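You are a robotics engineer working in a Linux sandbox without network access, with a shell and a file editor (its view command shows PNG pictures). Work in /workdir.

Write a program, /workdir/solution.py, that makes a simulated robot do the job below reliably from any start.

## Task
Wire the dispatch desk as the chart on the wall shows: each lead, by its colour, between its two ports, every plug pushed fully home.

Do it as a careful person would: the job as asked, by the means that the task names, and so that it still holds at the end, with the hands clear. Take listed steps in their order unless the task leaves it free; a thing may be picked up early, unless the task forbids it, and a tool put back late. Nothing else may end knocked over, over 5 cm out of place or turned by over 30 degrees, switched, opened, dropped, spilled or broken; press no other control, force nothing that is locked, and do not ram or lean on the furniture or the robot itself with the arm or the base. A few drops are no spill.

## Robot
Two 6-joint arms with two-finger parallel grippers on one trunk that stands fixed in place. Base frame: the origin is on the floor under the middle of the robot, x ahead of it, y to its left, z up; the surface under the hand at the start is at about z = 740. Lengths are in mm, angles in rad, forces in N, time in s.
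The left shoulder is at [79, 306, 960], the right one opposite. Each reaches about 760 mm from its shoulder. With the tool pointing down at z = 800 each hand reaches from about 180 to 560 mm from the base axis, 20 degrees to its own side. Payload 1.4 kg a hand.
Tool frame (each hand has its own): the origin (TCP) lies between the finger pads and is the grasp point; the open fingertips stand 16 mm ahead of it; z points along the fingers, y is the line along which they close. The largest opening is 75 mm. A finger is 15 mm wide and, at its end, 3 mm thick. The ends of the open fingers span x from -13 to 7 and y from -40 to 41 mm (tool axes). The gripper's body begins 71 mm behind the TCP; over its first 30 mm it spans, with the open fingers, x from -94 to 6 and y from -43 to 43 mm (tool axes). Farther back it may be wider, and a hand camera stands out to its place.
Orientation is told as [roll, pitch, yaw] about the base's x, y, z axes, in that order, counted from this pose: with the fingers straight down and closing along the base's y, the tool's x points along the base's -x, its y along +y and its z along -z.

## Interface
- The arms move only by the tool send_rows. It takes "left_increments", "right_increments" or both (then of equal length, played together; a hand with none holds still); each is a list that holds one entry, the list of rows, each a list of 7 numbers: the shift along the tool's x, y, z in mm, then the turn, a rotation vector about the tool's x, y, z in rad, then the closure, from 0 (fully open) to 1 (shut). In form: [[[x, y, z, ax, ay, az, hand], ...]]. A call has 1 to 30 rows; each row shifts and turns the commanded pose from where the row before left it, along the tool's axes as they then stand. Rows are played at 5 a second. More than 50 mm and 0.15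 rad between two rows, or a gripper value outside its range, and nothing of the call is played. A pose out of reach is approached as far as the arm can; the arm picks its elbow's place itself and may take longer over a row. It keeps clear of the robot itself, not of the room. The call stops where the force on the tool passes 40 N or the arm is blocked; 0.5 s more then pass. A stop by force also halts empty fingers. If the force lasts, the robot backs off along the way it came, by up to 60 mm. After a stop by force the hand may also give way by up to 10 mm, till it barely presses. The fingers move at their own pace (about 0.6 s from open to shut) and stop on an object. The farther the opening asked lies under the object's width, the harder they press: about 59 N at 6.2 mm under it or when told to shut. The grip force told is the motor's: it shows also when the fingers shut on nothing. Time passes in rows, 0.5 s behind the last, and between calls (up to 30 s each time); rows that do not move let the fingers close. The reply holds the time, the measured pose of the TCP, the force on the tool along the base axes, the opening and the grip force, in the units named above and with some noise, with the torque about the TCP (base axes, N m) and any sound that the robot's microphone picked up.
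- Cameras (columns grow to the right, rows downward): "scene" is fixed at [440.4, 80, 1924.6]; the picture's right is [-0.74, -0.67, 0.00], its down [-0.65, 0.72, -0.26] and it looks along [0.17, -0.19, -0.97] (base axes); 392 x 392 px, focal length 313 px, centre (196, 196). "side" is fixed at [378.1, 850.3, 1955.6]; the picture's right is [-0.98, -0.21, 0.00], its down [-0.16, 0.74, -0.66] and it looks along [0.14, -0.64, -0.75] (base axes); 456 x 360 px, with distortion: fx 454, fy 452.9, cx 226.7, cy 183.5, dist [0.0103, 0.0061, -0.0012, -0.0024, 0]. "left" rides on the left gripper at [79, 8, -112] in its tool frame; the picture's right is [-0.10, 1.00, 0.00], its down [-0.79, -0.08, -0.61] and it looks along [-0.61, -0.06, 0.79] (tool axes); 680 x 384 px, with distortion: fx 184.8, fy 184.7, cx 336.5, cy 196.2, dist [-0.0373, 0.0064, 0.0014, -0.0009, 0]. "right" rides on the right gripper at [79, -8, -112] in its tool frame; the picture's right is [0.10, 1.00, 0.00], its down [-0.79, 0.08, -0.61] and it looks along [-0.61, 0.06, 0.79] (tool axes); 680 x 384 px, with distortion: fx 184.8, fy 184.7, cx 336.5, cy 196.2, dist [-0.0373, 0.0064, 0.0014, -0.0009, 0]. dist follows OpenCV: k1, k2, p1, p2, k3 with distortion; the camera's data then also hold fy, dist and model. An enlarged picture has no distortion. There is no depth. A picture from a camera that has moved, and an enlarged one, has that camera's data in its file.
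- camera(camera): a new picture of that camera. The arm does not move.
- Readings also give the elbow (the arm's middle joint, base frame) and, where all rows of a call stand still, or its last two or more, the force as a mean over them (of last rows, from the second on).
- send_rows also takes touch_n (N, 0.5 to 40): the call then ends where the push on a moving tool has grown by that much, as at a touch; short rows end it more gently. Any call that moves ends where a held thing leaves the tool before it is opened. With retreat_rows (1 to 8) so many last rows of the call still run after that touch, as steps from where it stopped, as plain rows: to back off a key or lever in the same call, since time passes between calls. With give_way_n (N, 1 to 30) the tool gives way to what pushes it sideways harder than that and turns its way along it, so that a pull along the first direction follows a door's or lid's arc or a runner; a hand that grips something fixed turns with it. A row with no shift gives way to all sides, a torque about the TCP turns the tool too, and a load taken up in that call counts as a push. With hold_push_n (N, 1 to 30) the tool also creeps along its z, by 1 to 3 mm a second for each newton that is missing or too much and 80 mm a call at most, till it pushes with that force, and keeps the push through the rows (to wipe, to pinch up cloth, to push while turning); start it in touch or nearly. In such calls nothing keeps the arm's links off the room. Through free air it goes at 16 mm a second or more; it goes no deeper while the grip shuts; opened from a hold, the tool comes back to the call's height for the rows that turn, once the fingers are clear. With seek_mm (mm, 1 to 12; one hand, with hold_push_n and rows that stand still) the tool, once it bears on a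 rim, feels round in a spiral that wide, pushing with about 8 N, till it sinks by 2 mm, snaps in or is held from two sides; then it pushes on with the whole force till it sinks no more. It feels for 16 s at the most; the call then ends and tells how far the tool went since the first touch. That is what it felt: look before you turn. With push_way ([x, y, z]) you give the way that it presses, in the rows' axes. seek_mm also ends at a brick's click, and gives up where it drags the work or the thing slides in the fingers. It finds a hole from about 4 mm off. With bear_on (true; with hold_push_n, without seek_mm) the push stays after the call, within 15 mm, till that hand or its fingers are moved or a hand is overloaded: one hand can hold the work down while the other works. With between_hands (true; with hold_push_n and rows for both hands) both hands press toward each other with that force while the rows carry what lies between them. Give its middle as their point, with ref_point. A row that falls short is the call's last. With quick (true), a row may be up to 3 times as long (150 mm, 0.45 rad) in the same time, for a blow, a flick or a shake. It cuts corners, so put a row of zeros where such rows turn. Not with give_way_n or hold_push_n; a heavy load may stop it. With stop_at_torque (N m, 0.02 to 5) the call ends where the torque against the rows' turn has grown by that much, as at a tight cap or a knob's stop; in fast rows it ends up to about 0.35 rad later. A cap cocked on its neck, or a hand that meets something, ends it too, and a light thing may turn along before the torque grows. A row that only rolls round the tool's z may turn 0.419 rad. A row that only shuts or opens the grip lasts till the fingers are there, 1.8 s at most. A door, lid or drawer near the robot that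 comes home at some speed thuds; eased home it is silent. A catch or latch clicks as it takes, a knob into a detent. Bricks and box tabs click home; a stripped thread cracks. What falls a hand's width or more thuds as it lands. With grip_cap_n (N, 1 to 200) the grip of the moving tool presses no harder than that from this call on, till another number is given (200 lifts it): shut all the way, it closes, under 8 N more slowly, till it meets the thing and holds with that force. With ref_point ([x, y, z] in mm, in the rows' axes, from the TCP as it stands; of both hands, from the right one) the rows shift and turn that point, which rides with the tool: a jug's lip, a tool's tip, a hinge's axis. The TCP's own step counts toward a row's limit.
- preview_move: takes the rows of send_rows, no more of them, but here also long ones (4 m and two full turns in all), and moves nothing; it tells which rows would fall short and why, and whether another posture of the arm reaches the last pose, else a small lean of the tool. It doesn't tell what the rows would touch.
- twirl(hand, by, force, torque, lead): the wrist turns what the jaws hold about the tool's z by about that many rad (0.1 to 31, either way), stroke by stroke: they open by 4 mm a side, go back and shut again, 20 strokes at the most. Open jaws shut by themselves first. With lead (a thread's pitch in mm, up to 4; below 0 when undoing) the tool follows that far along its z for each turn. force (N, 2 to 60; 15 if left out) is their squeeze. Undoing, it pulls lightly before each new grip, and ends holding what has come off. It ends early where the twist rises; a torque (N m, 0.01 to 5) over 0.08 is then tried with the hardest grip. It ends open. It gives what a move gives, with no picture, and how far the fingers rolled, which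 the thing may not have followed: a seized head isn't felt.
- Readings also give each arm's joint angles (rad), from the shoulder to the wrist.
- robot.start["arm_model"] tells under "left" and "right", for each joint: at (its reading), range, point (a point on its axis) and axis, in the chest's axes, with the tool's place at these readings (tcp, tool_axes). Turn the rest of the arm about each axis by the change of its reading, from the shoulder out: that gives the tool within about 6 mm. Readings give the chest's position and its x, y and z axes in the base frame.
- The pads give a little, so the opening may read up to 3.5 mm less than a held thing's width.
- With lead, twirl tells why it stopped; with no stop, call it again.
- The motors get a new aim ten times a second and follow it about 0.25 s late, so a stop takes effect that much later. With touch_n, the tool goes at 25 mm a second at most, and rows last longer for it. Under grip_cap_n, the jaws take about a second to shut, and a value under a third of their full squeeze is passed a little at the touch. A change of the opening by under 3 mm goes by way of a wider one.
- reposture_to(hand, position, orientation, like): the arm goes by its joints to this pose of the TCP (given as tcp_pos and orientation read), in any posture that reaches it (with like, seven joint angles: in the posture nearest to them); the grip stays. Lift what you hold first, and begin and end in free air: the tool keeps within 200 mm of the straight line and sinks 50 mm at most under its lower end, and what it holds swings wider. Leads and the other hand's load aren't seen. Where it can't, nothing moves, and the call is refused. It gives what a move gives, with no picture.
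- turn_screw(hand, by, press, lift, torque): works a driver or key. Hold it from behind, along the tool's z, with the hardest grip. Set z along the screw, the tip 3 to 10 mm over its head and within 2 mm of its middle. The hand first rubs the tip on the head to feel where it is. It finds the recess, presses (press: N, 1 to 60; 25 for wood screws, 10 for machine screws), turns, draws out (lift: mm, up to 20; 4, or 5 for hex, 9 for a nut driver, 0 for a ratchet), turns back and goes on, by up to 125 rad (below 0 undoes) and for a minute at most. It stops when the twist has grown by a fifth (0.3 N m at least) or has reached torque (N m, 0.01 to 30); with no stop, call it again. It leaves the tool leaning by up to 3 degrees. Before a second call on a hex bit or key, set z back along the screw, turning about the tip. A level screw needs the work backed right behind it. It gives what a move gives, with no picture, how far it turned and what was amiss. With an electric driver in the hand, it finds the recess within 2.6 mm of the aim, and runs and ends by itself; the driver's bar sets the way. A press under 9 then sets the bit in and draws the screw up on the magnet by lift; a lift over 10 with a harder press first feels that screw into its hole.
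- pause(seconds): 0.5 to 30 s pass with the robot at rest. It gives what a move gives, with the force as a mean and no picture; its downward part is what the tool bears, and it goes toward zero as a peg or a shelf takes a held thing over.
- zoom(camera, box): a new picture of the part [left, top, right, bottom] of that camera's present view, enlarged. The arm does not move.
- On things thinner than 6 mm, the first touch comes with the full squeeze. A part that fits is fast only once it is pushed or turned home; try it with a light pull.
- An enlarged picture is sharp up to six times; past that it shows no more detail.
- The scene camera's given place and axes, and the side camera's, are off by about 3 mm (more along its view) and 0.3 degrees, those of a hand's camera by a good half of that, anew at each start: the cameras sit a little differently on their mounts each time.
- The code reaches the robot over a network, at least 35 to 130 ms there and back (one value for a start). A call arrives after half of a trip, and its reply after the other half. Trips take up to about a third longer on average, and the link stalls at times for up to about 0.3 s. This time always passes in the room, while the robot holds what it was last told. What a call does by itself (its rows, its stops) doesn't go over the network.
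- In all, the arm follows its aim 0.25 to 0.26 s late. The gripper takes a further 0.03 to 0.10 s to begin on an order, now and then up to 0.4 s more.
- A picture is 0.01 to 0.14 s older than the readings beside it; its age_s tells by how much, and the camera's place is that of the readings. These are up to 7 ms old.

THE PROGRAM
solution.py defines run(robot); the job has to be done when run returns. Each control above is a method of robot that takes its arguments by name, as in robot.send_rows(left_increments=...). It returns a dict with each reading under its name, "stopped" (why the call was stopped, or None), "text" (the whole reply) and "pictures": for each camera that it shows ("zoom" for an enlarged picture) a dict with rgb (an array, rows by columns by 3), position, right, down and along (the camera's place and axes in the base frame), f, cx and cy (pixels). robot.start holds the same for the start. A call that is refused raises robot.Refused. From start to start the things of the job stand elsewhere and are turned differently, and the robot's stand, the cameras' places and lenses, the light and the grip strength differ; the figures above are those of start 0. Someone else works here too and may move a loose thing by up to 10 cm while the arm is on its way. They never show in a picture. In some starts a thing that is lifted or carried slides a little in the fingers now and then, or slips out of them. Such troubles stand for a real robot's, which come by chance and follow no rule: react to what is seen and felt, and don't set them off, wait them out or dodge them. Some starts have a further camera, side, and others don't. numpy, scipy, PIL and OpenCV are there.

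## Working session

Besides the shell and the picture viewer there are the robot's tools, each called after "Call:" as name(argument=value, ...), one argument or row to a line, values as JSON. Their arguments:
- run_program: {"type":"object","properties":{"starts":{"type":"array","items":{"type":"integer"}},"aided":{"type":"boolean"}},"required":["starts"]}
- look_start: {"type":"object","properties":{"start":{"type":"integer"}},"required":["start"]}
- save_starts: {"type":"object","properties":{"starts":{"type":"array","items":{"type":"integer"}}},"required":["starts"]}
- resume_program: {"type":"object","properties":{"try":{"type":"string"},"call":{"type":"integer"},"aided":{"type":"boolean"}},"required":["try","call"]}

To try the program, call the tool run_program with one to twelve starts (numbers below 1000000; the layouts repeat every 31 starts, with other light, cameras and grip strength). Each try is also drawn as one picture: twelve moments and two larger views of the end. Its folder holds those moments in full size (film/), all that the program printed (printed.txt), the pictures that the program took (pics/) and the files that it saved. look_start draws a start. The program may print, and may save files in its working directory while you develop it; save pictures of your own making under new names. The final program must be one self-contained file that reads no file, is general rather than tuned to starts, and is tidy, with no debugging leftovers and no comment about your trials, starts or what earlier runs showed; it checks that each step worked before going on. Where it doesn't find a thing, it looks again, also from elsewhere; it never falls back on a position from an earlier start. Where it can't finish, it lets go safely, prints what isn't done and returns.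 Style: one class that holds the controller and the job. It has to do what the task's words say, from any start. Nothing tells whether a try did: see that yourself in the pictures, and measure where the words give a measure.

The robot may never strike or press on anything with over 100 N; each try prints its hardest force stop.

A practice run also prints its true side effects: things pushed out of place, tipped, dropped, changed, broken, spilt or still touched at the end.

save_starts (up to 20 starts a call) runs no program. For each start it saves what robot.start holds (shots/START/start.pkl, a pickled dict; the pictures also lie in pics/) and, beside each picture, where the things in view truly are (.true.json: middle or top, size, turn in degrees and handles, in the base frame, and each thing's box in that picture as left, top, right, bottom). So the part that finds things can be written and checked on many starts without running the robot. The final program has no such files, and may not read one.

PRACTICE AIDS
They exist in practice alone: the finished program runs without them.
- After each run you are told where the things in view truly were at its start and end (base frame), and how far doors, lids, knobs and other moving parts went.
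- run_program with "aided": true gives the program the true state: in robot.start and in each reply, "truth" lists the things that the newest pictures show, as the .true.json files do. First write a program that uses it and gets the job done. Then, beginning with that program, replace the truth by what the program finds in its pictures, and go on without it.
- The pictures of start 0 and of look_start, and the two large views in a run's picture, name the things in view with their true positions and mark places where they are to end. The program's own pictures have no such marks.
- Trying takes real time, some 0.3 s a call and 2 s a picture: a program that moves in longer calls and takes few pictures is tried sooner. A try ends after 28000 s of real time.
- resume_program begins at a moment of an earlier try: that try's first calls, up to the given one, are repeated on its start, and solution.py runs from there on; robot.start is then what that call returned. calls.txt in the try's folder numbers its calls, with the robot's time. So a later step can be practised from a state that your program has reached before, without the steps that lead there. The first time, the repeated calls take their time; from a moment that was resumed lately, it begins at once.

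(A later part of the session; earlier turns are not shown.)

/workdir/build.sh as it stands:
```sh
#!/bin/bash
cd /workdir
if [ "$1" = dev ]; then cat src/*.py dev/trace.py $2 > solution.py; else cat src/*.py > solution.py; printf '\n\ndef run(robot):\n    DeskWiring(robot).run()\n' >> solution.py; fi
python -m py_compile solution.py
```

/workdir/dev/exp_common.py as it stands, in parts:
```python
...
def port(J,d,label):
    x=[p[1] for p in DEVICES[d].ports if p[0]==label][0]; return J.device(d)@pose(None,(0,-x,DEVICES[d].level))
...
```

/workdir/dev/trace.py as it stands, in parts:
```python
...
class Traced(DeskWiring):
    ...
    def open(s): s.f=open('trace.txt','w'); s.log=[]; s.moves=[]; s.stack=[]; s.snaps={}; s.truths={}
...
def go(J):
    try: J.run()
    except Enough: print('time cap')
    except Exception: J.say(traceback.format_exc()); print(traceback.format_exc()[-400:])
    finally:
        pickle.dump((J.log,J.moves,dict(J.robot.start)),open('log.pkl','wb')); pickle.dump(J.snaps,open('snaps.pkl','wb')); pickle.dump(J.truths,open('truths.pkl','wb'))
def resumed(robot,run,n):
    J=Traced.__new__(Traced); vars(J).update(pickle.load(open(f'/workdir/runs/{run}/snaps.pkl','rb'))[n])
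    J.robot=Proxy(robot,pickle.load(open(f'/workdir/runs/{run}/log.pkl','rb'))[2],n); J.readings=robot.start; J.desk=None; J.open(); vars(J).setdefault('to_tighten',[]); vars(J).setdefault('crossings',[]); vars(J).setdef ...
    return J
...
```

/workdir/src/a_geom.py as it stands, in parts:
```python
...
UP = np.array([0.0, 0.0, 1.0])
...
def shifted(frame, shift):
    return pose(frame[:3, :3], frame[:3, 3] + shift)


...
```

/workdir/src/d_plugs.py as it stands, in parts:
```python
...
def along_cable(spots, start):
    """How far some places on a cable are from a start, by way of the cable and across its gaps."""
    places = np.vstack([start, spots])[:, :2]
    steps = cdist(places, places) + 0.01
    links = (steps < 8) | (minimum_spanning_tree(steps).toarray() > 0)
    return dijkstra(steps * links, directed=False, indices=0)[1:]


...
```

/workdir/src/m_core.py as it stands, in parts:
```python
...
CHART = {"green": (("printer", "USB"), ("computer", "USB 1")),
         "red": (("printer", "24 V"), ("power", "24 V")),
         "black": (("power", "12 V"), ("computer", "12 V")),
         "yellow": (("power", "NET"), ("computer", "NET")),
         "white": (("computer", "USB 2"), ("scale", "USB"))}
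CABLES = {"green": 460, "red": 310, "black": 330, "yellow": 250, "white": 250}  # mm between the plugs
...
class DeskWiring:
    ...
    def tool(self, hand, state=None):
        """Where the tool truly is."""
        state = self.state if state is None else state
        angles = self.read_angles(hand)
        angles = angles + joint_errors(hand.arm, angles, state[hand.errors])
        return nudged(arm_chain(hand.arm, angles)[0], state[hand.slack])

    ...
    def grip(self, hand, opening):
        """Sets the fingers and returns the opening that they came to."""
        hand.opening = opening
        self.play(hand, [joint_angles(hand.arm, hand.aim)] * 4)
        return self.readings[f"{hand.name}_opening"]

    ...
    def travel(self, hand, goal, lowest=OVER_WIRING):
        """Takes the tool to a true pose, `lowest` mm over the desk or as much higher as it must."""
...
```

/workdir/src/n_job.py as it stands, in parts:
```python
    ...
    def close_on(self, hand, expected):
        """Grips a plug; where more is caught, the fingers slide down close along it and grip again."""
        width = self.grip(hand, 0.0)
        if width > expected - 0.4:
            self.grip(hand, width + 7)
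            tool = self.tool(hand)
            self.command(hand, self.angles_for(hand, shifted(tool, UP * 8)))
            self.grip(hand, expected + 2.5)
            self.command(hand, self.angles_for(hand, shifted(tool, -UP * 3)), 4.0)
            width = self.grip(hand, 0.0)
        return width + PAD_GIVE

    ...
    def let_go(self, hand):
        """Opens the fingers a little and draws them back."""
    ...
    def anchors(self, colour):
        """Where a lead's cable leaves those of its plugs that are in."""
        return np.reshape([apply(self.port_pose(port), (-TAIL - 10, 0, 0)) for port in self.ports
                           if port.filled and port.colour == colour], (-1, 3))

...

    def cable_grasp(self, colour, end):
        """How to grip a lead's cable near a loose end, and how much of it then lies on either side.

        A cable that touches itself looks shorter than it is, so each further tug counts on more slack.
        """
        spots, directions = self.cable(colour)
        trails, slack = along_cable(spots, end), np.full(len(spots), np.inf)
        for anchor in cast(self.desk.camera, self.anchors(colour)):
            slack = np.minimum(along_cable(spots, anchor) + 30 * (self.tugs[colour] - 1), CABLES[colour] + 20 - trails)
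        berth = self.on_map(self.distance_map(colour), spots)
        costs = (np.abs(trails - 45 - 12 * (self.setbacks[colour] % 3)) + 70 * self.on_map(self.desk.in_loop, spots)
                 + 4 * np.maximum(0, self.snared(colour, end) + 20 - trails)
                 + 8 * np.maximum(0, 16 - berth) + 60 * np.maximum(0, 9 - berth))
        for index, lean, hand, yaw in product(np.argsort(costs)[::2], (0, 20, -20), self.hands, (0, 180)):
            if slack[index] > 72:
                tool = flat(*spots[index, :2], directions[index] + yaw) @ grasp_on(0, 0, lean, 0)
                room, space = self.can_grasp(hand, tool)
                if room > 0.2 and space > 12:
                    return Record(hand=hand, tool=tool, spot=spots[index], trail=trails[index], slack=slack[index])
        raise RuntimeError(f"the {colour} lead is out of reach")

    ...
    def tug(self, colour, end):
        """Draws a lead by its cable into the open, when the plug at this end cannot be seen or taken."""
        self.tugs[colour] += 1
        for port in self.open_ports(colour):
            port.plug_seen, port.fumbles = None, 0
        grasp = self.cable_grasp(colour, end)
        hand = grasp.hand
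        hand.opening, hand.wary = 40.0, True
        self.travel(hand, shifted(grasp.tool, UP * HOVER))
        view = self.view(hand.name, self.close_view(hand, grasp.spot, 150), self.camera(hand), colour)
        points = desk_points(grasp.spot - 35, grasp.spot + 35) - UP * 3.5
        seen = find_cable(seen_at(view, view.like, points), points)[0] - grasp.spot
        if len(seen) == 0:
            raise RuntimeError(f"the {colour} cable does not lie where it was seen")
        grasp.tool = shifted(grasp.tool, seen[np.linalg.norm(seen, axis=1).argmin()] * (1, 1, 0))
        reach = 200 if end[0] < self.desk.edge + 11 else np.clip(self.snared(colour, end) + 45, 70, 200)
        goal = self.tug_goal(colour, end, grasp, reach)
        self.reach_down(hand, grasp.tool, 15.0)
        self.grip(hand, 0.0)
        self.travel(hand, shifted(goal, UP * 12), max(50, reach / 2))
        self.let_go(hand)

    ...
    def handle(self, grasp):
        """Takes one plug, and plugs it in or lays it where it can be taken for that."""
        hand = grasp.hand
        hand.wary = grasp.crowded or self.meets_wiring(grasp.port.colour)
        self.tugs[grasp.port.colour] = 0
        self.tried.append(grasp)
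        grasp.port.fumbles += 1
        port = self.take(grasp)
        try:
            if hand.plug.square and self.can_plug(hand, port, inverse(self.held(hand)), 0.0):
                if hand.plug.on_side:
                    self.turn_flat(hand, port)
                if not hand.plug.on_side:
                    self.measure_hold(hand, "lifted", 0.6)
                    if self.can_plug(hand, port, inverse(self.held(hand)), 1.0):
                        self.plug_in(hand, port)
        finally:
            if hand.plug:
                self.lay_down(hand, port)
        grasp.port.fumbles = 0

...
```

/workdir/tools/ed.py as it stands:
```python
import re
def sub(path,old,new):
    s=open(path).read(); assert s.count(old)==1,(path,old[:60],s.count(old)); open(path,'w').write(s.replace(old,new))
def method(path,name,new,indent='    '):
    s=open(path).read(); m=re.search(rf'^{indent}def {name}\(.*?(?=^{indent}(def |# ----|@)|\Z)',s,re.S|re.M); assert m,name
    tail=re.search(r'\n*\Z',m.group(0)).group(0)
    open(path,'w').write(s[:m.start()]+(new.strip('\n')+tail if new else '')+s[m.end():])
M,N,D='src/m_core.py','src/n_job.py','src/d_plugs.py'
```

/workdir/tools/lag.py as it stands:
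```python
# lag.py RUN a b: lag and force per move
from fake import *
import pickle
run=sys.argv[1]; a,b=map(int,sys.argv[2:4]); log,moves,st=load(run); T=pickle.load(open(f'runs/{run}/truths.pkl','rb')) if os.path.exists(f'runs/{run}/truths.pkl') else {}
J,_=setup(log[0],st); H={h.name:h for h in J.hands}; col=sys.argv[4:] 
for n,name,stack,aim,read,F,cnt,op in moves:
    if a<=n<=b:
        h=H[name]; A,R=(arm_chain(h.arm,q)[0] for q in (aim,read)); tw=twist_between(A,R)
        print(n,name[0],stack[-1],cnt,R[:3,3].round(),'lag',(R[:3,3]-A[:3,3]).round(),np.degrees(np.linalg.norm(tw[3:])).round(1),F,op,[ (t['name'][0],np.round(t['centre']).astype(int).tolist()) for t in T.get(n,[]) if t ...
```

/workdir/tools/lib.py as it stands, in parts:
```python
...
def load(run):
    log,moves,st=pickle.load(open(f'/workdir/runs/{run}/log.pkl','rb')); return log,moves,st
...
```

```bash
cd /workdir && cat src/m_core.py
```

```text
# ------------------------------------------------------------------------ the controller and the job

CHART = {"green": (("printer", "USB"), ("computer", "USB 1")),
         "red": (("printer", "24 V"), ("power", "24 V")),
         "black": (("power", "12 V"), ("computer", "12 V")),
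         "yellow": (("power", "NET"), ("computer", "NET")),
         "white": (("computer", "USB 2"), ("scale", "USB"))}
CABLES = {"green": 460, "red": 310, "black": 330, "yellow": 250, "white": 250}  # mm between the plugs
SHORT_LEADS = ("yellow", "white")
LEAN = 40.0  # degrees by which the fingers lean ahead, to stay clear of a front while plugging
GRIP_AT = 19.0  # mm behind its shoulder at which a plug is gripped for that
HOVER = 45.0  # mm above a grasp from where the hand takes a last look
OVER_WIRING = 120.0  # mm above the desk at which open fingers catch no lead that is plugged in
HIGH_GRIP = 3.5  # mm above the desk at which the fingertips stay where cables lie beside a plug
PAD_GIVE = 1.1  # mm by which the opening reads less than a held plug's width
AIMS = np.array([(0, 0, 0.4), (0, 0, 1.0), (0, 0, -1.3), (0, 1.3, 0.6), (0, -1.3, 0.6)])  # off a port's middle
NOSE_GRIP = 5.0  # mm of a plug's body that the other hand grips to turn it
FROM_ABOVE = ((-10, 0, 25), (-3, 0, 8), (0, 0, 0))  # the way of the fingers to a plug in its port
FLEX = 0.3  # mm by which the readings run ahead of the plug for each newton of push

ARM_DOUBT = np.radians([2.5] * 6 + [0.8] * 6 + [0.05, 0.1, 0.15, 0.3, 0.3, 0.3])
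ARM_SAG = np.radians([0, 0.2, 0.25, 0.35, 0.2, 0])
MOUNT_DOUBT = spread(1.7, 0.27)
SLACK_DOUBT = spread(1.4, 0.4)
SCENE_DOUBT = np.array([7.0, 7.0])
DEVICE_DOUBT = np.array([60.0, 60.0, 15.0])


class DeskWiring:
    """The controller and the job.

    One Kalman filter holds what the cameras tell: each arm's joint errors, each camera's seat
    on its mount, the slack left over at the present pose, and where the devices stand.
    A step that does not work out raises RuntimeError, and the job goes on from a new look.
    """

    def __init__(self, robot):
        self.robot = robot
        self.readings = robot.start
        self.heard = set()
        self.state, self.doubt = np.zeros(0), np.zeros((0, 0))
        self.hands = [self.add_hand(name) for name in HANDS]
        self.devices = {name: self.add_unknowns(np.zeros(3), DEVICE_DOUBT) for name in DEVICES}
        self.scene = self.add_unknowns(np.zeros(2), SCENE_DOUBT)
        self.first_doubt = self.doubt.copy()
        self.known, self.calibrated, self.registered = set(), False, False
        self.ports = [Record(colour=colour, device=device, label=label, across=across, kind=kind,
                             filled=False, snapped=False, inspected=False, plug_seen=None, rolls=0, misses=0, fumbles=0)
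                      for colour, ends in CHART.items() for device, wanted in ends
                      for label, across, kind in DEVICES[device].ports if label == wanted]
        self.desk = None
        self.desk_colours = {}
        self.crossings = []
        self.setbacks = dict.fromkeys(CHART, 0)
        self.failures = 0
        self.tried = []
        self.tugs = dict.fromkeys(CHART, 0)
        self.in_doubt, self.to_tighten = [], []

    # ---- the filter

    def add_unknowns(self, values, deviations):
        part = np.arange(len(values)) + len(self.state)
        self.state = np.r_[self.state, values]
        self.doubt = np.pad(self.doubt, (0, len(values)))
        self.doubt[part, part] = np.square(deviations)
        return part

    def add_hand(self, name):
        start = self.robot.start
        hand = Record(name=name, side=1 if name == "left" else -1, lens=start["pictures"][name],
                      arm=build_arm(start["arm_model"][name], np.array(start["chest position"])),
                      errors=self.add_unknowns(np.r_[np.zeros(12), ARM_SAG], ARM_DOUBT),
                      mount=self.add_unknowns(np.zeros(6), MOUNT_DOUBT),
                      slack=self.add_unknowns(np.zeros(6), SLACK_DOUBT),
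                      opening=75.0, plug=None, parked=False, wary=False, fingers_seen=False)
        hand.aim = self.read_tool(hand)
        hand.camera = inverse(hand.aim) @ camera_pose(hand.lens)
        return hand

    def read_tool(self, hand):
        rotation = Rotation.from_euler("xyz", self.readings[f"{hand.name}_orientation"]).as_matrix()
        return pose(rotation @ TOOL_DOWN, self.readings[f"{hand.name}_tcp_pos"])

    def read_angles(self, hand):
        return joint_angles(hand.arm, self.read_tool(hand))

    def tool(self, hand, state=None):
        """Where the tool truly is."""
        state = self.state if state is None else state
        angles = self.read_angles(hand)
        angles = angles + joint_errors(hand.arm, angles, state[hand.errors])
        return nudged(arm_chain(hand.arm, angles)[0], state[hand.slack])

    def angles_for(self, hand, tool):
        """The joint readings at which the tool truly has this pose."""
        true = joint_angles(hand.arm, nudged(tool, -self.state[hand.slack]))
        angles = true
        for _ in range(3):
            angles = true - joint_errors(hand.arm, angles, self.state[hand.errors])
        return angles

    def camera_on_tool(self, hand, state=None):
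        return nudged(hand.camera, (self.state if state is None else state)[hand.mount])

    def camera(self, hand, state=None):
        return self.tool(hand, state) @ self.camera_on_tool(hand, state)

    def device(self, name, state=None):
        return flat(*(self.state if state is None else state)[self.devices[name]])

    def revised(self, parts, residual):
        """The filter's state and doubt after a measurement whose residual depends on some parts."""
        used = np.concatenate(parts)
        root = np.linalg.cholesky(self.doubt[np.ix_(used, used)])
        gain = np.linalg.solve(root, self.doubt[used]).T
        count = len(residual(self.state))
        step, information = solve(lambda x: np.r_[residual(self.state + gain @ x), x],
                                  np.zeros(len(used)), np.full(len(used), 1e-3), 3)
        step, information = solve(lambda x: np.r_[residual(self.state + gain @ x), x],
                                  step, np.full(len(used), 1e-3), 3, count)
        shrink = np.eye(len(used)) - np.linalg.inv(information)
        return self.state + gain @ step, self.doubt - gain @ shrink @ gain.T, step @ step

    def loosen(self, part, deviations):
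        self.doubt[part, part] += np.square(deviations)

    def age_slack(self, hand, moved):
        """The slack known at one pose tells less the farther the hand has gone."""
        keep = np.exp(-(np.linalg.norm(moved / spread(150, 40)) + 0.05))
        self.state[hand.slack] *= keep
        self.doubt[hand.slack] *= keep
        self.doubt[:, hand.slack] *= keep
        self.loosen(hand.slack, SLACK_DOUBT * np.sqrt(1 - keep ** 2))

    # ---- sounds and pictures

    def listen(self, reply):
        self.heard.update(re.findall(r"\b(snap|pop)\b", reply["text"]))
        return reply

    def enlarged(self, name, pixel, factor):
        size = np.array(self.robot.start["pictures"][name]["rgb"].shape[1::-1])
        half = size / np.clip(factor, 1.2, 6.0) / 2
        middle = np.clip(pixel, half, size - half)
        box = [int(round(edge)) for edge in (*(middle - half), *(middle + half))]
        return self.listen(self.robot.zoom(camera=name, box=box))["pictures"]["zoom"]

    def close_view(self, hand, point, width):
        """An enlarged picture that shows about `width` mm around a point."""
        local = apply(inverse(self.camera(hand)), point)
        factor = hand.lens["rgb"].shape[1] * local[2] / (hand.lens["f"] * width)
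        return self.enlarged(hand.name, project(hand.lens, local), factor)

    def view(self, name, picture, camera, colour):
        """A picture prepared for finding one colour, with the desk as the measure of its light."""
        desk = desk_colour(picture["rgb"])
        if desk is not None:
            self.desk_colours[name] = desk
        return prepared(picture, camera, colour, self.desk_colours.get(name, DESK_COLOUR * 200))

    def absorb(self, hand, picture, name, marks):
        """Updates the filter from a front's marks, unless it cannot explain them."""
        def residual(state):
            seen = apply(inverse(self.camera(hand, state)) @ self.device(name, state), marks.places)
            return ((project(picture, seen) - marks.pixels) / marks.doubt[:, None]).ravel()

        state, doubt, surprise = self.revised([hand.errors, hand.mount, hand.slack,
                                               self.devices[name]], residual)
        if surprise > 60 or np.median(np.abs(residual(state))) > 1.6:
            return False
        self.state, self.doubt = state, doubt
        return True

    def discover(self, hand, picture, names):
        """Looks for fronts anywhere in a picture and measures each in a closer one; returns those found."""
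        camera, found = self.camera(hand), set()
        planes = [inverse(camera) @ flat(camera[0, 3] + distance, camera[1, 3], yaw)
                  for distance in np.geomspace(135, 440, 23) for yaw in range(-25, 26, 5)]
        guesses = find_fronts(picture, sorted(names), planes, (260, 60))
        for name in sorted(guesses, key=lambda name: (name not in self.known, -len(DEVICES[name].ports))):
            score, guess = guesses[name]
            if score < 0.42:
                continue
            closer = self.close_view(hand, apply(self.camera(hand) @ guess, (0, 0, DEVICES[name].level)), 230)
            marks = front_marks(closer, name, front_marks(picture, name, guess).pose)
            if marks.distinct >= 2 + sum(2 - port.filled for port in self.ports if port.device == name):
                if name not in self.known:
                    seen = self.camera(hand) @ marks.pose
                    self.state[self.devices[name]] = *seen[:2, 3], heading(seen)
                if self.absorb(hand, closer, name, marks):
                    found.add(name)
        self.known |= found
        return found

    def track(self, hand, picture, fresh=None):
        """Updates the filter from the known fronts in a picture; returns those that it showed.

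        The front named as `fresh` has just been measured, so that a single distinct mark will do.
        """
        shown = []
        for name in sorted(self.known, key=lambda name: np.linalg.norm(
                self.device(name)[:3, 3] - self.tool(hand)[:3, 3])):
            guess = inverse(self.camera(hand)) @ self.device(name)
            places = apply(guess, on_front(*front_drawing(name, 1)[1][:, :2].T))
            if (inverse(guess)[0, 3] > -30 or pixel_size(picture, guess).max() > 2.0
                    or (in_picture(picture, project(picture, places)) & (places[:, 2] > 40)).sum() < 3):
                continue
            marks = front_marks(picture, name, guess)
            if marks.distinct < 4:
                guess = find_fronts(picture, [name], [guess], (25, 25))[name][1]
                marks = max(marks, front_marks(picture, name, guess), key=lambda found: found.distinct)
            needed = 1 if name == fresh and len(marks.places) > 5 else 3
            if marks.distinct >= needed and self.absorb(hand, picture, name, marks):
                shown.append(name)
        return shown

    def look_at_fingers(self, hand):
        """Finds how the camera sits on the hand, from where it sees the fingertips."""
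        def residual(state):
            return (project(picture, apply(inverse(self.camera_on_tool(hand, state)), tips))
                    - project(picture, apply(inverse(hand.camera), tips + shifts))).ravel() / 2.5

        picture = self.close_view(hand, apply(self.tool(hand), (0, 0, 10)), 110)
        view = self.view(hand.name, picture, hand.camera, "black")
        tips = corners(4, np.array([-1, 1]) * (self.readings[f"{hand.name}_opening"] / 2 + 1.7), FINGERTIP[0, 2])
        scores, shifts = zip(*(find_fingertip(view, tip) for tip in tips))
        if min(scores) > 0.4 and (np.ptp(shifts, axis=0)[:2] < (1.1, 2.1)).all():
            self.state, self.doubt, _ = self.revised([hand.mount], residual)
            hand.fingers_seen = True

    # ---- motion

    def play(self, hand, postures):
        """Sends a hand through commanded postures; returns whether all were played."""
        hand.parked = False
        for first in range(0, len(postures), 30):
            rows = []
            for angles in postures[first:first + 30]:
                step = inverse(hand.aim) @ arm_chain(hand.arm, angles)[0]
                shift, spin = step[:3, 3].round(1), turn_vector(step[:3, :3]).round(3)
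                rows.append([*map(float, shift), *map(float, spin), float(1 - hand.opening / 75)])
                hand.aim = hand.aim @ pose(turn(spin), shift)
            before = self.read_tool(hand)
            self.readings = self.listen(self.robot.send_rows(**{f"{hand.name}_increments": [rows]}))
            self.age_slack(hand, twist_between(before, self.read_tool(hand)))
            if self.readings["stopped"] or "out of reach" in self.readings["text"]:
                hand.aim = self.read_tool(hand)
                return False
        return True

    def ramp_to(self, hand, start, goal, pace):
        """Postures from one to another, the tool going `pace` mm a row at most."""
        twist = twist_between(arm_chain(hand.arm, start)[0], arm_chain(hand.arm, goal)[0])
        count = int(max(np.linalg.norm(twist[:3]) / pace,
                        np.linalg.norm(twist[3:]) / min(0.13, pace / 150))) + 1
        return list(np.linspace(start, goal, count + 1)[1:])

    def command(self, hand, angles, pace=8.0):
        return self.play(hand, self.ramp_to(hand, joint_angles(hand.arm, hand.aim), angles, pace) + [angles])

    def tension(self, hand):
        return joint_angles(hand.arm, hand.aim) - self.read_angles(hand)

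    def ease(self, hand, angles, pace):
        """A short move that has to go through, with the plug staying in the fingers."""
        played = self.command(hand, angles, pace)
        self.check_hold(hand)
        if not played:
            raise RuntimeError(f"the {hand.name} arm was stopped")

    def steer(self, hand, goal, pace=8.0):
        """A short step to a true pose, keeping the tension that carries the joints' friction."""
        self.ease(hand, self.angles_for(hand, goal) + self.tension(hand), pace)

    def grip(self, hand, opening):
        """Sets the fingers and returns the opening that they came to."""
        hand.opening = opening
        self.play(hand, [joint_angles(hand.arm, hand.aim)] * 4)
        return self.readings[f"{hand.name}_opening"]

    def port_pose(self, port):
        """The pose of a plug that is home in this port."""
        return self.device(port.device) @ pose(None, (0, -port.across, DEVICES[port.device].level))

    def box(self, name):
        depth, width, height = DEVICES[name].size
        return self.device(name), (0, -width / 2, 0), (depth, width / 2, height)

    def obstacles(self):
        """The devices and the plugs in them, as boxes."""
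        return ([self.box(name) for name in sorted(self.known)]
                + [(self.port_pose(port), (-TAIL - 2, -9, -6), (0, 9, 6)) for port in self.ports if port.filled])

    def room(self, hand, tool):
        """How far (rad) the arm is from its limits with the tool at this pose; 100 mm count as 1."""
        room = joint_room(hand.arm, joint_angles(hand.arm, tool))
        if room < -0.14:
            return room
        angles = self.angles_for(hand, tool)
        return min(joint_room(hand.arm, angles),
                   clearance(apply(arm_chain(hand.arm, angles)[0], hand_shape(16)), [BEAM]) / 100)

    def path(self, hand, stops):
        """Postures along lines between true poses, bent round the shoulder, the wrist turning as its joints allow."""
        low, high = hand.arm.limits.T + [[0.02], [-0.02]]
        low[2] = 0.3
        ends = [np.clip(self.angles_for(hand, stop), low, high) for stop in stops]
        postures = []
        for first, last in zip(ends, ends[1:]):
            start, goal = (arm_chain(hand.arm, angles)[0][:3, 3] - hand.arm.base for angles in (first, last))
            count = int(max(np.linalg.norm(goal - start) / 24, np.abs(last - first).max() / 0.1)) + 1
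            for part in np.arange(1, count + 1) / count:
                rotation = arm_chain(hand.arm, first + (last - first) * part)[0][:3, :3]
                place = start + (goal - start) * part
                berth = min(230, (1 - part) * np.hypot(*start[:2]) + part * np.hypot(*goal[:2]))
                place[:2] *= max(1, berth / np.hypot(*place[:2]))
                postures.append(np.clip(joint_angles(hand.arm, pose(rotation, hand.arm.base + place)), low, high))
        return postures

    def free_space(self, hand, postures):
        """The least distance of the hand and its plug from any obstacle over some postures."""
        def swept(all_angles):
            tools = [arm_chain(hand.arm, angles)[0] for angles in all_angles]
            return np.vstack([part for tool in tools
                              for part in (hand_points(hand.arm, tool, round(max(hand.opening, 16))), apply(tool, load))])

        load = apply(self.held(hand), corners((13, -TAIL), (-8, 8), -6)) if hand.plug else np.zeros((1, 3))
        true = [angles + joint_errors(hand.arm, angles, self.state[hand.errors]) for angles in postures]
        return min(clearance(swept(true), self.obstacles()), 3 * clearance(swept(postures), [BEAM]))

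    def travel(self, hand, goal, lowest=OVER_WIRING):
        """Takes the tool to a true pose, `lowest` mm over the desk or as much higher as it must."""
        start = self.tool(hand)
        needed = min(15.0, self.free_space(hand, [self.read_angles(hand), self.angles_for(hand, goal)]) - 3)
        routes = []
        for height in DESK + lowest + np.array([0, 35, 80, 135, 190]):
            over = [shifted(end, UP * max(0, height - end[2, 3])) for end in (start, goal)]
            route = self.path(hand, [start, *over, goal])
            routes.append((self.free_space(hand, route), route))
            if routes[-1][0] >= needed:
                break
        postures = [joint_angles(hand.arm, hand.aim)]
        for angles in max(routes, key=lambda each: round(each[0]))[1]:
            if np.abs(angles - postures[-1]).max() > 0.004:
                postures += self.ramp_to(hand, postures[-1], angles, 30.0 if hand.plug else 45.0)
        self.follow(hand, postures[1:] + postures[-1:])

    def follow(self, hand, postures):
        """Plays postures and checks that the arm came along; stepwise where a cable may get caught."""
        for part in np.array_split(postures, len(postures) if hand.wary and hand.opening == 0 else 1):
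            self.check_lag(hand, self.play(hand, part))
        hand.aim = nudged(hand.aim, 0.25 * twist_between(hand.aim, self.read_tool(hand)))

    def check_lag(self, hand, played=True):
        """Eases off and gives up the move where something holds the hand back."""
        lag = twist_between(hand.aim, self.read_tool(hand)) / (spread(16, 3) if hand.opening == 0 else spread(25, 6))
        if not played or np.linalg.norm(lag.reshape(2, 3), axis=1).max() > 1:
            self.command(hand, self.read_angles(hand), 20.0)
            self.check_hold(hand)
            raise RuntimeError(f"something held the {hand.name} arm back")
        self.check_hold(hand)

    def parking_place(self, hand):
        """That of two poses aside in which the hand hides less of the leads from the scene camera."""
        def hiding(tool):
            spots = cast(camera_pose(self.robot.start["pictures"]["scene"]), hand_points(hand.arm, tool, 75))
            return (np.abs(spots[:, :2] - (360, 0)) < (160, 380)).all(1).sum()

        return min(leaning((235, 470 * hand.side, 1000), 40 * hand.side, 0),
                   leaning((400, 480 * hand.side, 1220), 30 * hand.side, 60), key=hiding)

    def park(self, *hands):
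        """Takes some hands, or both, out of the view from above."""
        for hand in hands or self.hands:
            if not hand.parked:
                self.travel(hand, self.parking_place(hand))
                hand.parked = True

    def other(self, hand):
        return next(each for each in self.hands if each is not hand)

    def held(self, hand):
        """The held plug's pose in the tool's frame."""
        return self.camera_on_tool(hand) @ hand.plug.in_camera

    def check_hold(self, hand):
        if hand.plug and self.readings[f"{hand.name}_opening"] < 7.0:
            colour, hand.plug = hand.plug.colour, None
            raise RuntimeError(f"the {colour} plug slipped out of the fingers")
```

```bash
cd /workdir && python3 tools/lag.py 032_start48988 598 706 | cut -c1-200; sed -n '600,607p;620,627p' runs/032_start48988/calls.txt | cut -c1-250
```

```text
598 r steer 3 [ 279. -229.  756.] lag [-2. -0.  5.] 0.5 [-0.2, 0.5, 5.4] 14.8 []
599 r descend 2 [ 279. -229.  756.] lag [-1. -0.  2.] 0.2 [-0.5, -0.3, 1.6] 14.8 []
600 r grip 4 [ 279. -229.  756.] lag [-1. -1.  2.] 0.4 [-1.1, -1.4, 1.7] 1.7 []
601 r travel 1 [ 277. -229.  775.] lag [-2. -0. -2.] 0.4 [-0.3, -1.3, -2.4] 1.7 []
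602 r travel 1 [ 280. -230.  794.] lag [ 0. -1. -3.] 0.3 [2.0, 0.5, -1.1] 1.7 []
603 r travel 1 [ 285. -228.  816.] lag [ 6.  1. -2.] 1.5 [0.7, 0.1, -1.5] 1.7 []
604 r travel 1 [ 293. -225.  837.] lag [14.  4. -3.] 3.3 [2.7, 0.1, -3.5] 1.7 []
605 r travel 2 [ 297. -224.  836.] lag [ 4.  1. -1.] 0.9 [0.8, 0.5, -0.2] 1.7 []
606 r grip 4 [ 296. -225.  836.] lag [ 3.  0. -1.] 0.5 [-0.3, -0.9, 0.5] 19.7 []
607 r let_go 5 [ 294. -225.  881.] lag [-1. -0. -2.] 0.4 [-0.5, -0.6, -0.3] 19.7 []
608 r travel 14 [ 245. -469.  998.] lag [-0.  0. -1.] 0.2 [-2.4, 1.7, -1.5] 19.7 []
612 r travel 18 [ 261. -216.  803.] lag [ 1. -1.  1.] 0.2 [-0.4, 0.0, 1.3] 39.7 []
614 r steer 4 [ 259. -217.  782.] lag [1. 1. 1.] 0.4 [-0.3, 0.2, 0.4] 14.5 []
615 r steer 4 [ 260. -219.  770.] lag [1. 1. 2.] 0.5 [0.4, 0.0, 1.0] 14.5 []
616 r steer 4 [ 258. -220.  763.] lag [-1.  1.  1.] 0.3 [-1.5, -0.5, 0.6] 14.5 []
617 r steer 3 [ 260. -219.  759.] lag [-1.  1.  0.] 0.4 [1.6, -0.3, 0.3] 14.5 []
618 r steer 3 [ 260. -219.  759.] lag [-0.  1.  4.] 0.4 [2.1, -0.1, 3.5] 14.5 []
619 r descend 2 [ 260. -219.  759.] lag [-0.  1.  2.] 0.2 [0.3, 0.8, 0.3] 14.5 []
620 r grip 4 [ 260. -219.  759.] lag [-0.  1.  2.] 0.2 [-0.8, 0.0, 1.6] 1.2 []
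621 r travel 1 [ 259. -218.  777.] lag [-1.  0. -2.] 0.1 [2.2, 0.6, -2.5] 1.2 []
622 r travel 1 [ 262. -219.  796.] lag [ 2. -0. -3.] 0.7 [0.9, 0.0, -2.5] 1.2 []
623 r travel 1 [ 266. -217.  815.] lag [ 6.  2. -4.] 1.7 [2.1, 0.1, -2.5] 1.2 []
624 r travel 1 [ 272. -216.  832.] lag [12.  3. -7.] 3.0 [1.9, 0.0, -1.8] 1.2 []
625 r travel 2 [ 275. -215.  830.] lag [ 3.  1. -2.] 0.7 [-0.3, -0.7, -0.9] 1.2 []
626 r grip 4 [ 272. -216.  831.] lag [ 0. -0. -1.] 0.2 [0.5, 0.5, -0.4] 20.3 []
627 r let_go 5 [ 278. -215.  874.] lag [-1.  0. -2.] 0.5 [2.1, 1.2, -0.3] 20.3 []
628 r travel 14 [ 246. -469.  999.] lag [ 0.  1. -0.] 0.3 [-0.1, 1.0, -0.3] 20.3 []
632 r travel 18 [ 270. -216.  803.] lag [-0. -0.  1.] 0.2 [-2.4, -0.8, 0.8] 40.3 []
634 r steer 4 [ 272. -216.  781.] lag [-0.  1.  0.] 0.2 [3.1, 0.3, -1.1] 15.4 []
635 r steer 4 [ 272. -217.  770.] lag [0. 1. 1.] 0.5 [0.8, 0.8, 1.0] 15.4 []
636 r steer 4 [ 271. -218.  764.] lag [-1.  1.  1.] 0.5 [0.7, 0.3, 1.0] 15.4 []
637 r steer 3 [ 273. -217.  761.] lag [-0.  1.  2.] 0.4 [0.4, -0.5, 0.3] 15.4 []
638 r steer 3 [ 273. -217.  759.] lag [1. 1. 3.] 0.6 [0.5, -0.5, 3.1] 15.4 []
639 r steer 3 [ 273. -218.  759.] lag [2. 1. 6.] 0.7 [-0.1, -0.3, 5.2] 15.4 []
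640 r descend 2 [ 273. -217.  759.] lag [1. 0. 3.] 0.3 [2.8, 0.5, 0.8] 15.4 []
641 r grip 4 [ 273. -218.  759.] lag [1. 0. 3.] 0.2 [0.7, -0.4, 0.5] 0.9 []
642 r travel 1 [ 273. -217.  776.] lag [-0.  0. -3.] 0.3 [0.6, 0.5, -1.8] 0.9 []
643 r travel 1 [ 276. -217.  794.] lag [ 3.  1. -5.] 1.0 [-0.5, 0.4, -2.2] 0.9 []
644 r travel 1 [ 281. -216.  813.] lag [ 8.  2. -6.] 2.1 [1.1, 0.0, -2.6] 0.9 []
645 r travel 1 [ 287. -214.  830.] lag [14.  4. -9.] 3.7 [3.5, -0.4, -2.3] 0.9 []
646 r travel 2 [ 290. -214.  828.] lag [ 3.  0. -2.] 0.7 [-0.6, -0.2, 0.0] 0.9 []
647 r grip 4 [ 290. -214.  828.] lag [ 3. -0. -2.] 0.7 [0.1, -0.7, -0.2] 19.7 []
648 r let_go 5 [ 295. -214.  871.] lag [-1. -0. -2.] 0.5 [-0.7, 0.8, -1.4] 19.7 []
649 r travel 15 [ 246. -469.  998.] lag [ 1.  1. -1.] 0.1 [-0.5, 0.7, 0.0] 19.7 []
653 r travel 17 [ 283. -215.  803.] lag [1. 0. 1.] 0.3 [-0.6, -0.4, 2.4] 39.7 []
655 r steer 4 [ 281. -216.  782.] lag [1. 0. 1.] 0.3 [0.0, 0.3, 0.4] 14.8 []
656 r steer 4 [ 282. -216.  771.] lag [ 1. -0.  1.] 0.4 [-0.1, -1.0, 0.6] 14.8 []
657 r steer 4 [ 281. -216.  764.] lag [-0. -0.  0.] 0.3 [0.9, -0.6, -0.4] 14.8 []
658 r steer 3 [ 281. -216.  761.] lag [-1.  0.  1.] 0.4 [-1.1, 0.0, 0.4] 14.8 []
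659 r steer 3 [ 281. -216.  759.] lag [-1.  1.  3.] 0.4 [1.3, -0.8, 3.2] 14.8 []
660 r descend 2 [ 281. -216.  759.] lag [-1.  1.  2.] 0.3 [0.9, 0.1, 2.2] 14.8 []
661 r grip 4 [ 281. -216.  759.] lag [-1.  0.  2.] 0.3 [1.0, -0.4, 0.9] 2.0 []
662 r travel 1 [ 278. -216.  778.] lag [-3. -0. -1.] 0.5 [1.7, 0.0, -2.1] 2.0 []
663 r travel 1 [ 279. -217.  797.] lag [-3. -1. -3.] 0.3 [2.0, -0.5, -2.3] 2.0 []
664 r travel 1 [ 283. -215.  816.] lag [ 1.  0. -3.] 0.7 [-2.4, -0.4, -0.2] 2.0 []
665 r travel 1 [ 289. -215.  834.] lag [ 7.  0. -5.] 1.6 [4.9, 0.2, -2.6] 2.0 []
666 r travel 1 [ 294. -235.  837.] lag [ 4.  1. -2.] 1.1 [-1.9, 0.0, -0.5] 2.0 []
667 r travel 1 [ 302. -255.  838.] lag [ 3.  2. -1.] 0.9 [-2.6, 0.9, 0.8] 2.0 []
668 r travel 1 [ 312. -274.  836.] lag [ 4.  3. -2.] 1.2 [3.6, 1.2, -1.6] 2.0 []
669 r travel 1 [ 324. -291.  835.] lag [ 8.  6. -4.] 2.4 [-1.7, 1.5, -0.7] 2.0 []
670 r travel 1 [ 335. -307.  832.] lag [10. 11. -7.] 3.3 [0.0, 3.7, -2.1] 2.0 []
671 r travel 2 [ 337. -304.  831.] lag [ 2.  3. -1.] 1.2 [-0.3, 1.7, -0.8] 2.0 []
672 r grip 4 [ 335. -305.  831.] lag [ 0.  2. -1.] 0.5 [-0.9, -0.4, 0.1] 20.0 []
673 r let_go 5 [ 340. -306.  873.] lag [-2.  1. -3.] 0.6 [0.9, -0.7, -0.6] 20.0 []
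674 r travel 12 [ 246. -469.  995.] lag [ 0.  1. -4.] 0.8 [-0.1, 1.6, -0.6] 20.0 []
678 r travel 15 [ 259. -277.  802.] lag [ 0. -2.  1.] 0.2 [-0.2, -0.1, 0.0] 40.0 []
680 r steer 4 [ 258. -274.  781.] lag [-0. -1.  1.] 0.2 [2.7, -1.3, -1.4] 15.1 []
681 r steer 4 [ 258. -275.  771.] lag [-1. -1.  2.] 0.2 [0.5, 1.1, 0.4] 15.1 []
682 r steer 4 [ 259. -275.  763.] lag [-1. -1.  2.] 0.2 [0.0, 0.7, 0.5] 15.1 []
683 r steer 3 [ 259. -275.  759.] lag [-0. -1.  1.] 0.3 [-0.4, 0.4, 1.1] 15.1 []
684 r steer 3 [ 259. -275.  758.] lag [ 1. -1.  4.] 0.1 [0.5, 0.0, 4.8] 15.1 []
685 r descend 2 [ 259. -275.  758.] lag [ 0. -0.  2.] 0.0 [1.1, -0.6, 1.7] 15.1 []
686 r grip 4 [ 259. -275.  758.] lag [-0. -1.  2.] 0.2 [-0.5, 0.4, 0.7] 1.7 []
687 r travel 1 [ 257. -275.  777.] lag [-2. -0. -1.] 0.2 [0.6, 0.1, -0.9] 1.7 []
688 r travel 1 [ 258. -275.  797.] lag [-2. -0. -1.] 0.1 [0.7, 0.0, -1.3] 1.7 []
689 r travel 1 [ 262. -275.  816.] lag [ 3.  0. -3.] 0.9 [-2.4, 0.3, 0.3] 1.7 []
690 r travel 1 [ 267. -275.  833.] lag [ 8.  1. -6.] 2.1 [1.7, -0.2, -1.4] 1.7 []
691 r travel 1 [ 269. -253.  838.] lag [-1. -1. -1.] 0.1 [-3.8, -1.1, 0.8] 1.7 []
692 r travel 1 [ 276. -229.  838.] lag [-2. -1. -1.] 0.3 [-2.1, -0.6, -0.2] 1.7 []
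693 r travel 1 [ 273. -209.  840.] lag [-2. -2.  1.] 0.3 [-1.7, -0.5, -0.4] 1.7 []
694 r travel 1 [ 280. -186.  839.] lag [-0. -1. -1.] 0.4 [-2.3, -1.1, 0.0] 1.7 []
695 r travel 1 [ 286. -164.  838.] lag [ 0. -2. -1.] 0.6 [-0.6, 0.2, 0.0] 1.7 []
696 r travel 1 [ 290. -142.  839.] lag [ 0. -2. -1.] 0.7 [-3.9, -1.4, -0.1] 1.7 []
697 r travel 1 [ 297. -122.  837.] lag [ 1. -4. -3.] 1.0 [-1.7, -1.7, -1.6] 1.7 []
698 r travel 1 [300. -97. 840.] lag [-1. -2. -1.] 0.5 [-3.0, -2.2, 0.3] 1.7 []
699 r travel 1 [300. -96. 818.] lag [ 0. -1.  1.] 0.4 [0.1, -0.3, -0.3] 1.7 []
700 r travel 1 [301. -96. 794.] lag [ 1. -2.  1.] 0.4 [-0.4, 0.0, 0.8] 1.7 []
701 r travel 1 [301. -96. 770.] lag [ 1. -1.  1.] 0.4 [0.1, -0.8, 0.4] 1.7 []
702 r travel 1 [301. -96. 771.] lag [ 1. -1.  1.] 0.4 [-0.4, 0.4, 0.6] 1.7 []
703 r grip 4 [299. -97. 768.] lag [-2. -2. -2.] 0.2 [0.6, -0.3, -0.1] 19.7 []
704 r let_go 5 [305. -98. 811.] lag [-2. -1. -3.] 0.3 [-0.6, 0.7, -0.9] 19.7 []
705 r travel 21 [ 246. -469.  998.] lag [ 0.  1. -1.] 0.3 [-0.9, 1.4, -0.2] 19.7 []
600 768.7 s send_rows
601 769.5 s send_rows
602 770.3 s send_rows
603 771.0 s send_rows
604 771.8 s send_rows
605 772.8 s send_rows
606 774.4 s send_rows
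607 776.0 s send_rows
620 794.9 s send_rows
621 795.7 s send_rows
622 796.5 s send_rows
623 797.2 s send_rows
624 798.0 s send_rows
625 799.0 s send_rows
626 800.6 s send_rows
627 802.2 s send_rows
```

```bash
cd /workdir && cat > /tmp/e.py <<'EOF'
exec(open('tools/ed.py').read())
sub(N,'''    def cable_grasp(self, colour, end):
        """How to grip a lead's cable near a loose end, and how much of it then lies on either side.

        A cable that touches itself looks shorter than it is, so each further tug counts on more slack.
        """
''','''    def cable_grasp(self, colour, end, unseen):
        """How to grip a lead's cable near a loose end, and how much of it then lies on either side."""
''')
sub(N,'''along_cable(spots, anchor) + 30 * (self.tugs[colour] - 1), CABLES[colour] + 20 - trails)''','''along_cable(spots, anchor) + unseen, CABLES[colour] + 20 - trails)''')
sub(N,'''        """Draws a lead by its cable into the open, when the plug at this end cannot be seen or taken."""
        self.tugs[colour] += 1
''','''        """Draws a lead by its cable into the open, when the plug at this end cannot be seen or taken.

        A cable that touches itself looks shorter than it is, so after an easy tug the next counts on more slack.
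        """
        self.tugs[colour] += 1
        unseen = self.unseen_slack.pop(colour, 0)
''')
sub(N,'''        grasp = self.cable_grasp(colour, end)
''','''        grasp = self.cable_grasp(colour, end, unseen)
''')
sub(N,'''        self.grip(hand, 0.0)
        self.travel(hand, shifted(goal, UP * 12), max(50, reach / 2))
        self.let_go(hand)
''','''        self.grip(hand, 0.0)
        for way in self.anchors(colour) - grasp.spot:
            taut = max(0, 1 - 0.8 * grasp.slack / np.linalg.norm(way))
            self.travel(hand, shifted(self.tool(hand), way * min(taut, 0.25) + UP * 15), 0)
        self.travel(hand, shifted(goal, UP * 12), max(50, reach / 2))
        self.let_go(hand)
        self.unseen_slack[colour] = unseen + 30
''')
sub(N,'''        self.tugs[grasp.port.colour] = 0
''','''        self.tugs[grasp.port.colour] = self.unseen_slack[grasp.port.colour] = 0
''')
sub(M,'''        self.tugs = dict.fromkeys(CHART, 0)
''','''        self.tugs, self.unseen_slack = dict.fromkeys(CHART, 0), {}
''')
EOF
python3 /tmp/e.py; cat dev/trace.py; python3 -c "
import pickle;print(sorted(pickle.load(open('runs/032_start48988/snaps.pkl','rb'))))" 2>&1 | tail -1; ls dev
```

```text
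import pickle, time, traceback, copy
np.set_printoptions(precision=1,suppress=True,linewidth=200)
CAP=2200
def extra(st): return [l for l in st['text'].split('\n') if not l.startswith(('left_','right_','t:','chest','left joints','right joints','stops so far'))]
def show(T): return np.r_[T[:3,3],np.degrees(turn_vector(T[:3,:3]))]
class Enough(BaseException): pass
class Proxy:
    def __init__(s,r,start=None,n=0): s.r=r; s.start=start or r.start; s.Refused=r.Refused; s.n=n; s.truth=r.start.get('truth'); s.t0=r.start['t']; s.dead=False
    def __getattr__(s,k):
        def call(**kw):
            if s.dead: raise Enough()
            s.n+=1; out=getattr(s.r,k)(**kw); s.truth=out.get('truth',s.truth); s.dead=out.get('t',0)>s.t0+CAP
            return out
        return call
class Traced(DeskWiring):
    def __init__(s,robot):
        super().__init__(Proxy(robot)); s.open()
    def open(s): s.f=open('trace.txt','w'); s.log=[]; s.moves=[]; s.stack=[]; s.snaps={}; s.truths={}
    def snap(s): s.snaps[s.robot.n]=copy.deepcopy({k:v for k,v in vars(s).items() if k not in('robot','f','log','moves','stack','snaps','truths','desk','readings','run')})
    def say(s,*a): print(f"[{s.robot.n} {s.readings['t']:.0f}]"+' '*len(s.stack),*a,file=s.f,flush=True)
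    def true_plug(s,h,colour=None,dev=None):
        colour=colour or h.plug.colour
        T=[t for t in s.robot.truth or [] if t['name']==colour+' plug']
        if not T: return ''
        t=min(T,key=lambda t:np.linalg.norm(t['centre']-s.tool(h)[:3,3]))
        return f"TRUE {t['centre']} yaw {wrap(t['yaw']+90)} tilt {t['tilt']} "+' '.join(f"dev {d['centre'][:2]} {wrap(d['yaw']+90)}" for d in s.robot.truth if d['name'].split()[-1]==dev and 'yaw' in d)
    def enlarged(s,name,pixel,factor):
        p=super().enlarged(name,pixel,factor); h={h.name:h for h in s.hands}.get(name)
        s.log.append(dict(n=s.robot.n,name=name,stack=list(s.stack),picture={k:v for k,v in p.items() if k!='rgb'},png=cv2.imencode('.png',p['rgb'])[1].tobytes(),truth=s.robot.truth,state=s.state.copy(),doubt=np.float32(s.doubt),
            camera=s.camera(h) if h else None,tool=s.tool(h) if h else None,plug={**vars(h.plug),'views':{}} if h and h.plug else None,readings={k:v for k,v in s.readings.items() if k not in('pictures','truth','arm_model')},desk=s.desk_colours.get(name),
            port=dict(vars(s.port)) if getattr(s,'port',None) else None,guess=getattr(s,'guess',None),filled=[p.filled for p in s.ports]))
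        return p
    def play(s,h,postures):
        ok=super().play(h,postures); e=extra(s.readings)
        s.moves.append((s.robot.n,h.name,list(s.stack),joint_angles(h.arm,h.aim),s.read_angles(h),s.readings[h.name+'_wrist_force'],len(postures),s.readings[h.name+'_opening'])); s.truths[s.robot.n]=s.robot.truth
        if e: s.say('!',e)
        return ok
def hook(name,before=None,after=None):
    if not hasattr(DeskWiring,name): return
    def f(s,*a,**k):
        if name=='step': s.snap()
        if before: s.say(name,*before(s,*a))
        s.stack.append(name); t=time.process_time()
        try: r=getattr(DeskWiring,name)(s,*a,**k)
        except Exception as e:
            if not getattr(e,'said',0): s.say('SETBACK',e); e.said=1
            raise
        finally: s.stack.pop()
        if after: s.say(name,'->',*after(s,r,*a),f'cpu {time.process_time()-t:.1f}' if time.process_time()-t>1 else '')
        return r
    setattr(Traced,name,f)
def _h(s,g):
    s.port=p=g.port; s.guess=g.plug; return (p.colour,p.device,g.way,g.gap,'CROWDED'*int(g.crowded),round(g.cost),middle_of(g.plug)[:2].round(),round(heading(g.plug)))
def _i(s,p): s.port=p; return (p.colour,p.device)
brief=lambda r:','.join(f"({f.kind} {middle_of(f.pose)[0]:.0f} {middle_of(f.pose)[1]:.0f} {heading(f.pose):.0f} m{f.merit:.2f})" for f in r)
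force=lambda s,h:s.readings[h.name+'_wrist_force']
heldtip=lambda s,h: show(leaning((0,0,0),0,LEAN)@s.held(h))
hook('handle',_h)
hook('tug',lambda s,c,e:(c,e))
hook('tug_goal',None,lambda s,r,c,e,g,reach:(g.hand.name,g.spot,r[:3,3],round(g.trail),g.slack,reach))
hook('inspect',_i,lambda s,r,p:(p.filled,))
hook("discover",None,lambda s,r,*a:(r,))
hook("look_at_fingers",None,lambda s,r,h:(h.fingers_seen,s.state[h.mount][:3]))
hook("track",None,lambda s,r,*a:(r,))
hook('find_devices',None,lambda s,r:[s.state[p].round(1) for n,p in s.devices.items()])
hook('survey',None,lambda s,r:(s.state[s.scene],s.desk.edge,round(s.desk.front)))
hook('register',lambda s:[s.state[p].round(1) for n,p in s.devices.items()],lambda s,r:[s.state[p].round(1) for n,p in s.devices.items()])
hook('search_from_above',None,lambda s,r,c:(c,brief(r),))
hook('search_by_hand',None,lambda s,r,c:(c,brief(r),))
hook('next_grasp',None,lambda s,r,p:(len(p),))
hook('look_at_lying',None,lambda s,r,h,c,*a:(r.kind,round(r.merit,2),apply(r.pose,((PLUGS[r.kind].tip[0]-38)/2,0,0)),np.round(attitude(r.pose)),s.true_plug(h,c)))
hook('grip',None,lambda s,r,h,o:(round(o,1),r,'z',round(apply(s.tool(h),FINGERTIP)[:,2].min()-DESK,1),force(s,h)))
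hook('measure_hold',None,lambda s,r,h,*a:(round(r,2),heldtip(s,h)))
hook('look_at_port',None,lambda s,r,h,p,*a:(bool(r),s.tip(h,p) if h.plug else '',s.state[s.devices[p.device]],s.true_plug(h,p.colour,p.device)))
hook('aim',None,lambda s,r,h,p,o:(o,s.tip(h,p),force(s,h),s.true_plug(h)))
hook('feed',None,lambda s,r,h,p,o:(s.tip(h,p),force(s,h),s.true_plug(h,None,p.device)))
hook('press',None,lambda s,r,h,p,F,*a:(f'F {F:.1f}',s.tip(h,p),show(inverse(s.port_pose(p))@s.tool(h)@s.held(h))[3:],force(s,h),s.true_plug(h,None,p.device)))
hook('push_home',None,lambda s,r,*a:(r,))
hook('back_out',None,lambda s,r,*a:(r,))
hook('resting_place',None,lambda s,r,h,*a:(middle_of(r[1]).round(),np.round(attitude(r[1])),h.name[0],round(r[0])))
for n in ('advance','grip_in_port','seat','step','take','bring','lay_down','let_go','travel','steer'): hook(n)
hook('tighten',_i)
hook('turn_flat',lambda s,h,p:(h.name,),lambda s,r,h,p:(h.plug.on_side,))
hook('meeting_place',None,lambda s,r,h,p:(middle_of(r[0]),np.round(attitude(r[0])),[np.round(g[:3,0],1) for g in r[1]]))
hook('find_offered',None,lambda s,r,h,g:(r-(s.tool(h)@s.held(h))[:3,3],s.true_plug(h)))
hook('grip_nose'); hook('press_tight')
hook('look_at_seated',None,lambda s,r,p:(r[0].name,None if r[1] is None else show(inverse(s.port_pose(p))@r[1])))
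hook('descend',None,lambda s,r,*a:(round(r,1),))
def go(J):
    try: J.run()
    except Enough: print('time cap')
    except Exception: J.say(traceback.format_exc()); print(traceback.format_exc()[-400:])
    finally:
        pickle.dump((J.log,J.moves,dict(J.robot.start)),open('log.pkl','wb')); pickle.dump(J.snaps,open('snaps.pkl','wb')); pickle.dump(J.truths,open('truths.pkl','wb'))
def resumed(robot,run,n):
    J=Traced.__new__(Traced); vars(J).update(pickle.load(open(f'/workdir/runs/{run}/snaps.pkl','rb'))[n])
    J.robot=Proxy(robot,pickle.load(open(f'/workdir/runs/{run}/log.pkl','rb'))[2],n); J.readings=robot.start; J.desk=None; J.open(); vars(J).setdefault('to_tighten',[]); vars(J).setdefault('crossings',[]); vars(J).setdefault('tugs',dict.fromkeys(CHART,0)); [vars(p).setdefault('fumbles',0) for p in J.ports]; [vars(h).setdefault('wary',False) for h in J.hands]
    return J
def run(robot): go(Traced(robot))
def resumed_mid(robot,run,n):
    S=pickle.load(open(f'/workdir/runs/{run}/snaps.pkl','rb')); J=resumed(robot,run,max(k for k in S if k<=n)); J.robot.n=n
    log,moves,_=pickle.load(open(f'/workdir/runs/{run}/log.pkl','rb')); e=[e for e in log if e['n']<=n][-1]; m=[m for m in moves if m[0]<=n][-1]
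    h=J.hands[m[1]=='right']; J.state=e['state']; J.doubt=np.float64(e['doubt']); J.doubt+=np.diag(np.diag(J.doubt))*1e-4; h.aim=arm_chain(h.arm,m[3])[0]; h.parked=False
    if e['plug']: h.plug=Record(**e['plug']); h.opening=0.0
    J.port=[p for p in J.ports if (p.colour,p.device)==(e['port']['colour'],e['port']['device'])][0]
    return J,h,J.port
[0, 75, 119, 178, 243, 285, 347, 413, 456, 529, 586, 607, 627, 648, 673, 704, 757, 867, 897, 934, 995, 1140]
exp1.py
exp2.py
exp3.py
exp4.py
exp5.py
exp6.py
exp7.py
exp_common.py
fit.pkl
lib0.py
obs.pkl
stiff.pkl
tex.pkl
trace.py
x.py
```

```bash
cd /workdir && sed -i "s/vars(J).setdefault('to_tighten',\[\]);/vars(J).setdefault('to_tighten',[]); vars(J).setdefault('unseen_slack',{});/" dev/trace.py && cat > dev/x.py <<'EOF'
CAP=200
def run(robot): go(resumed(robot,'032_start48988',586))
EOF
./build.sh dev dev/x.py
```

```text
(no output)
```

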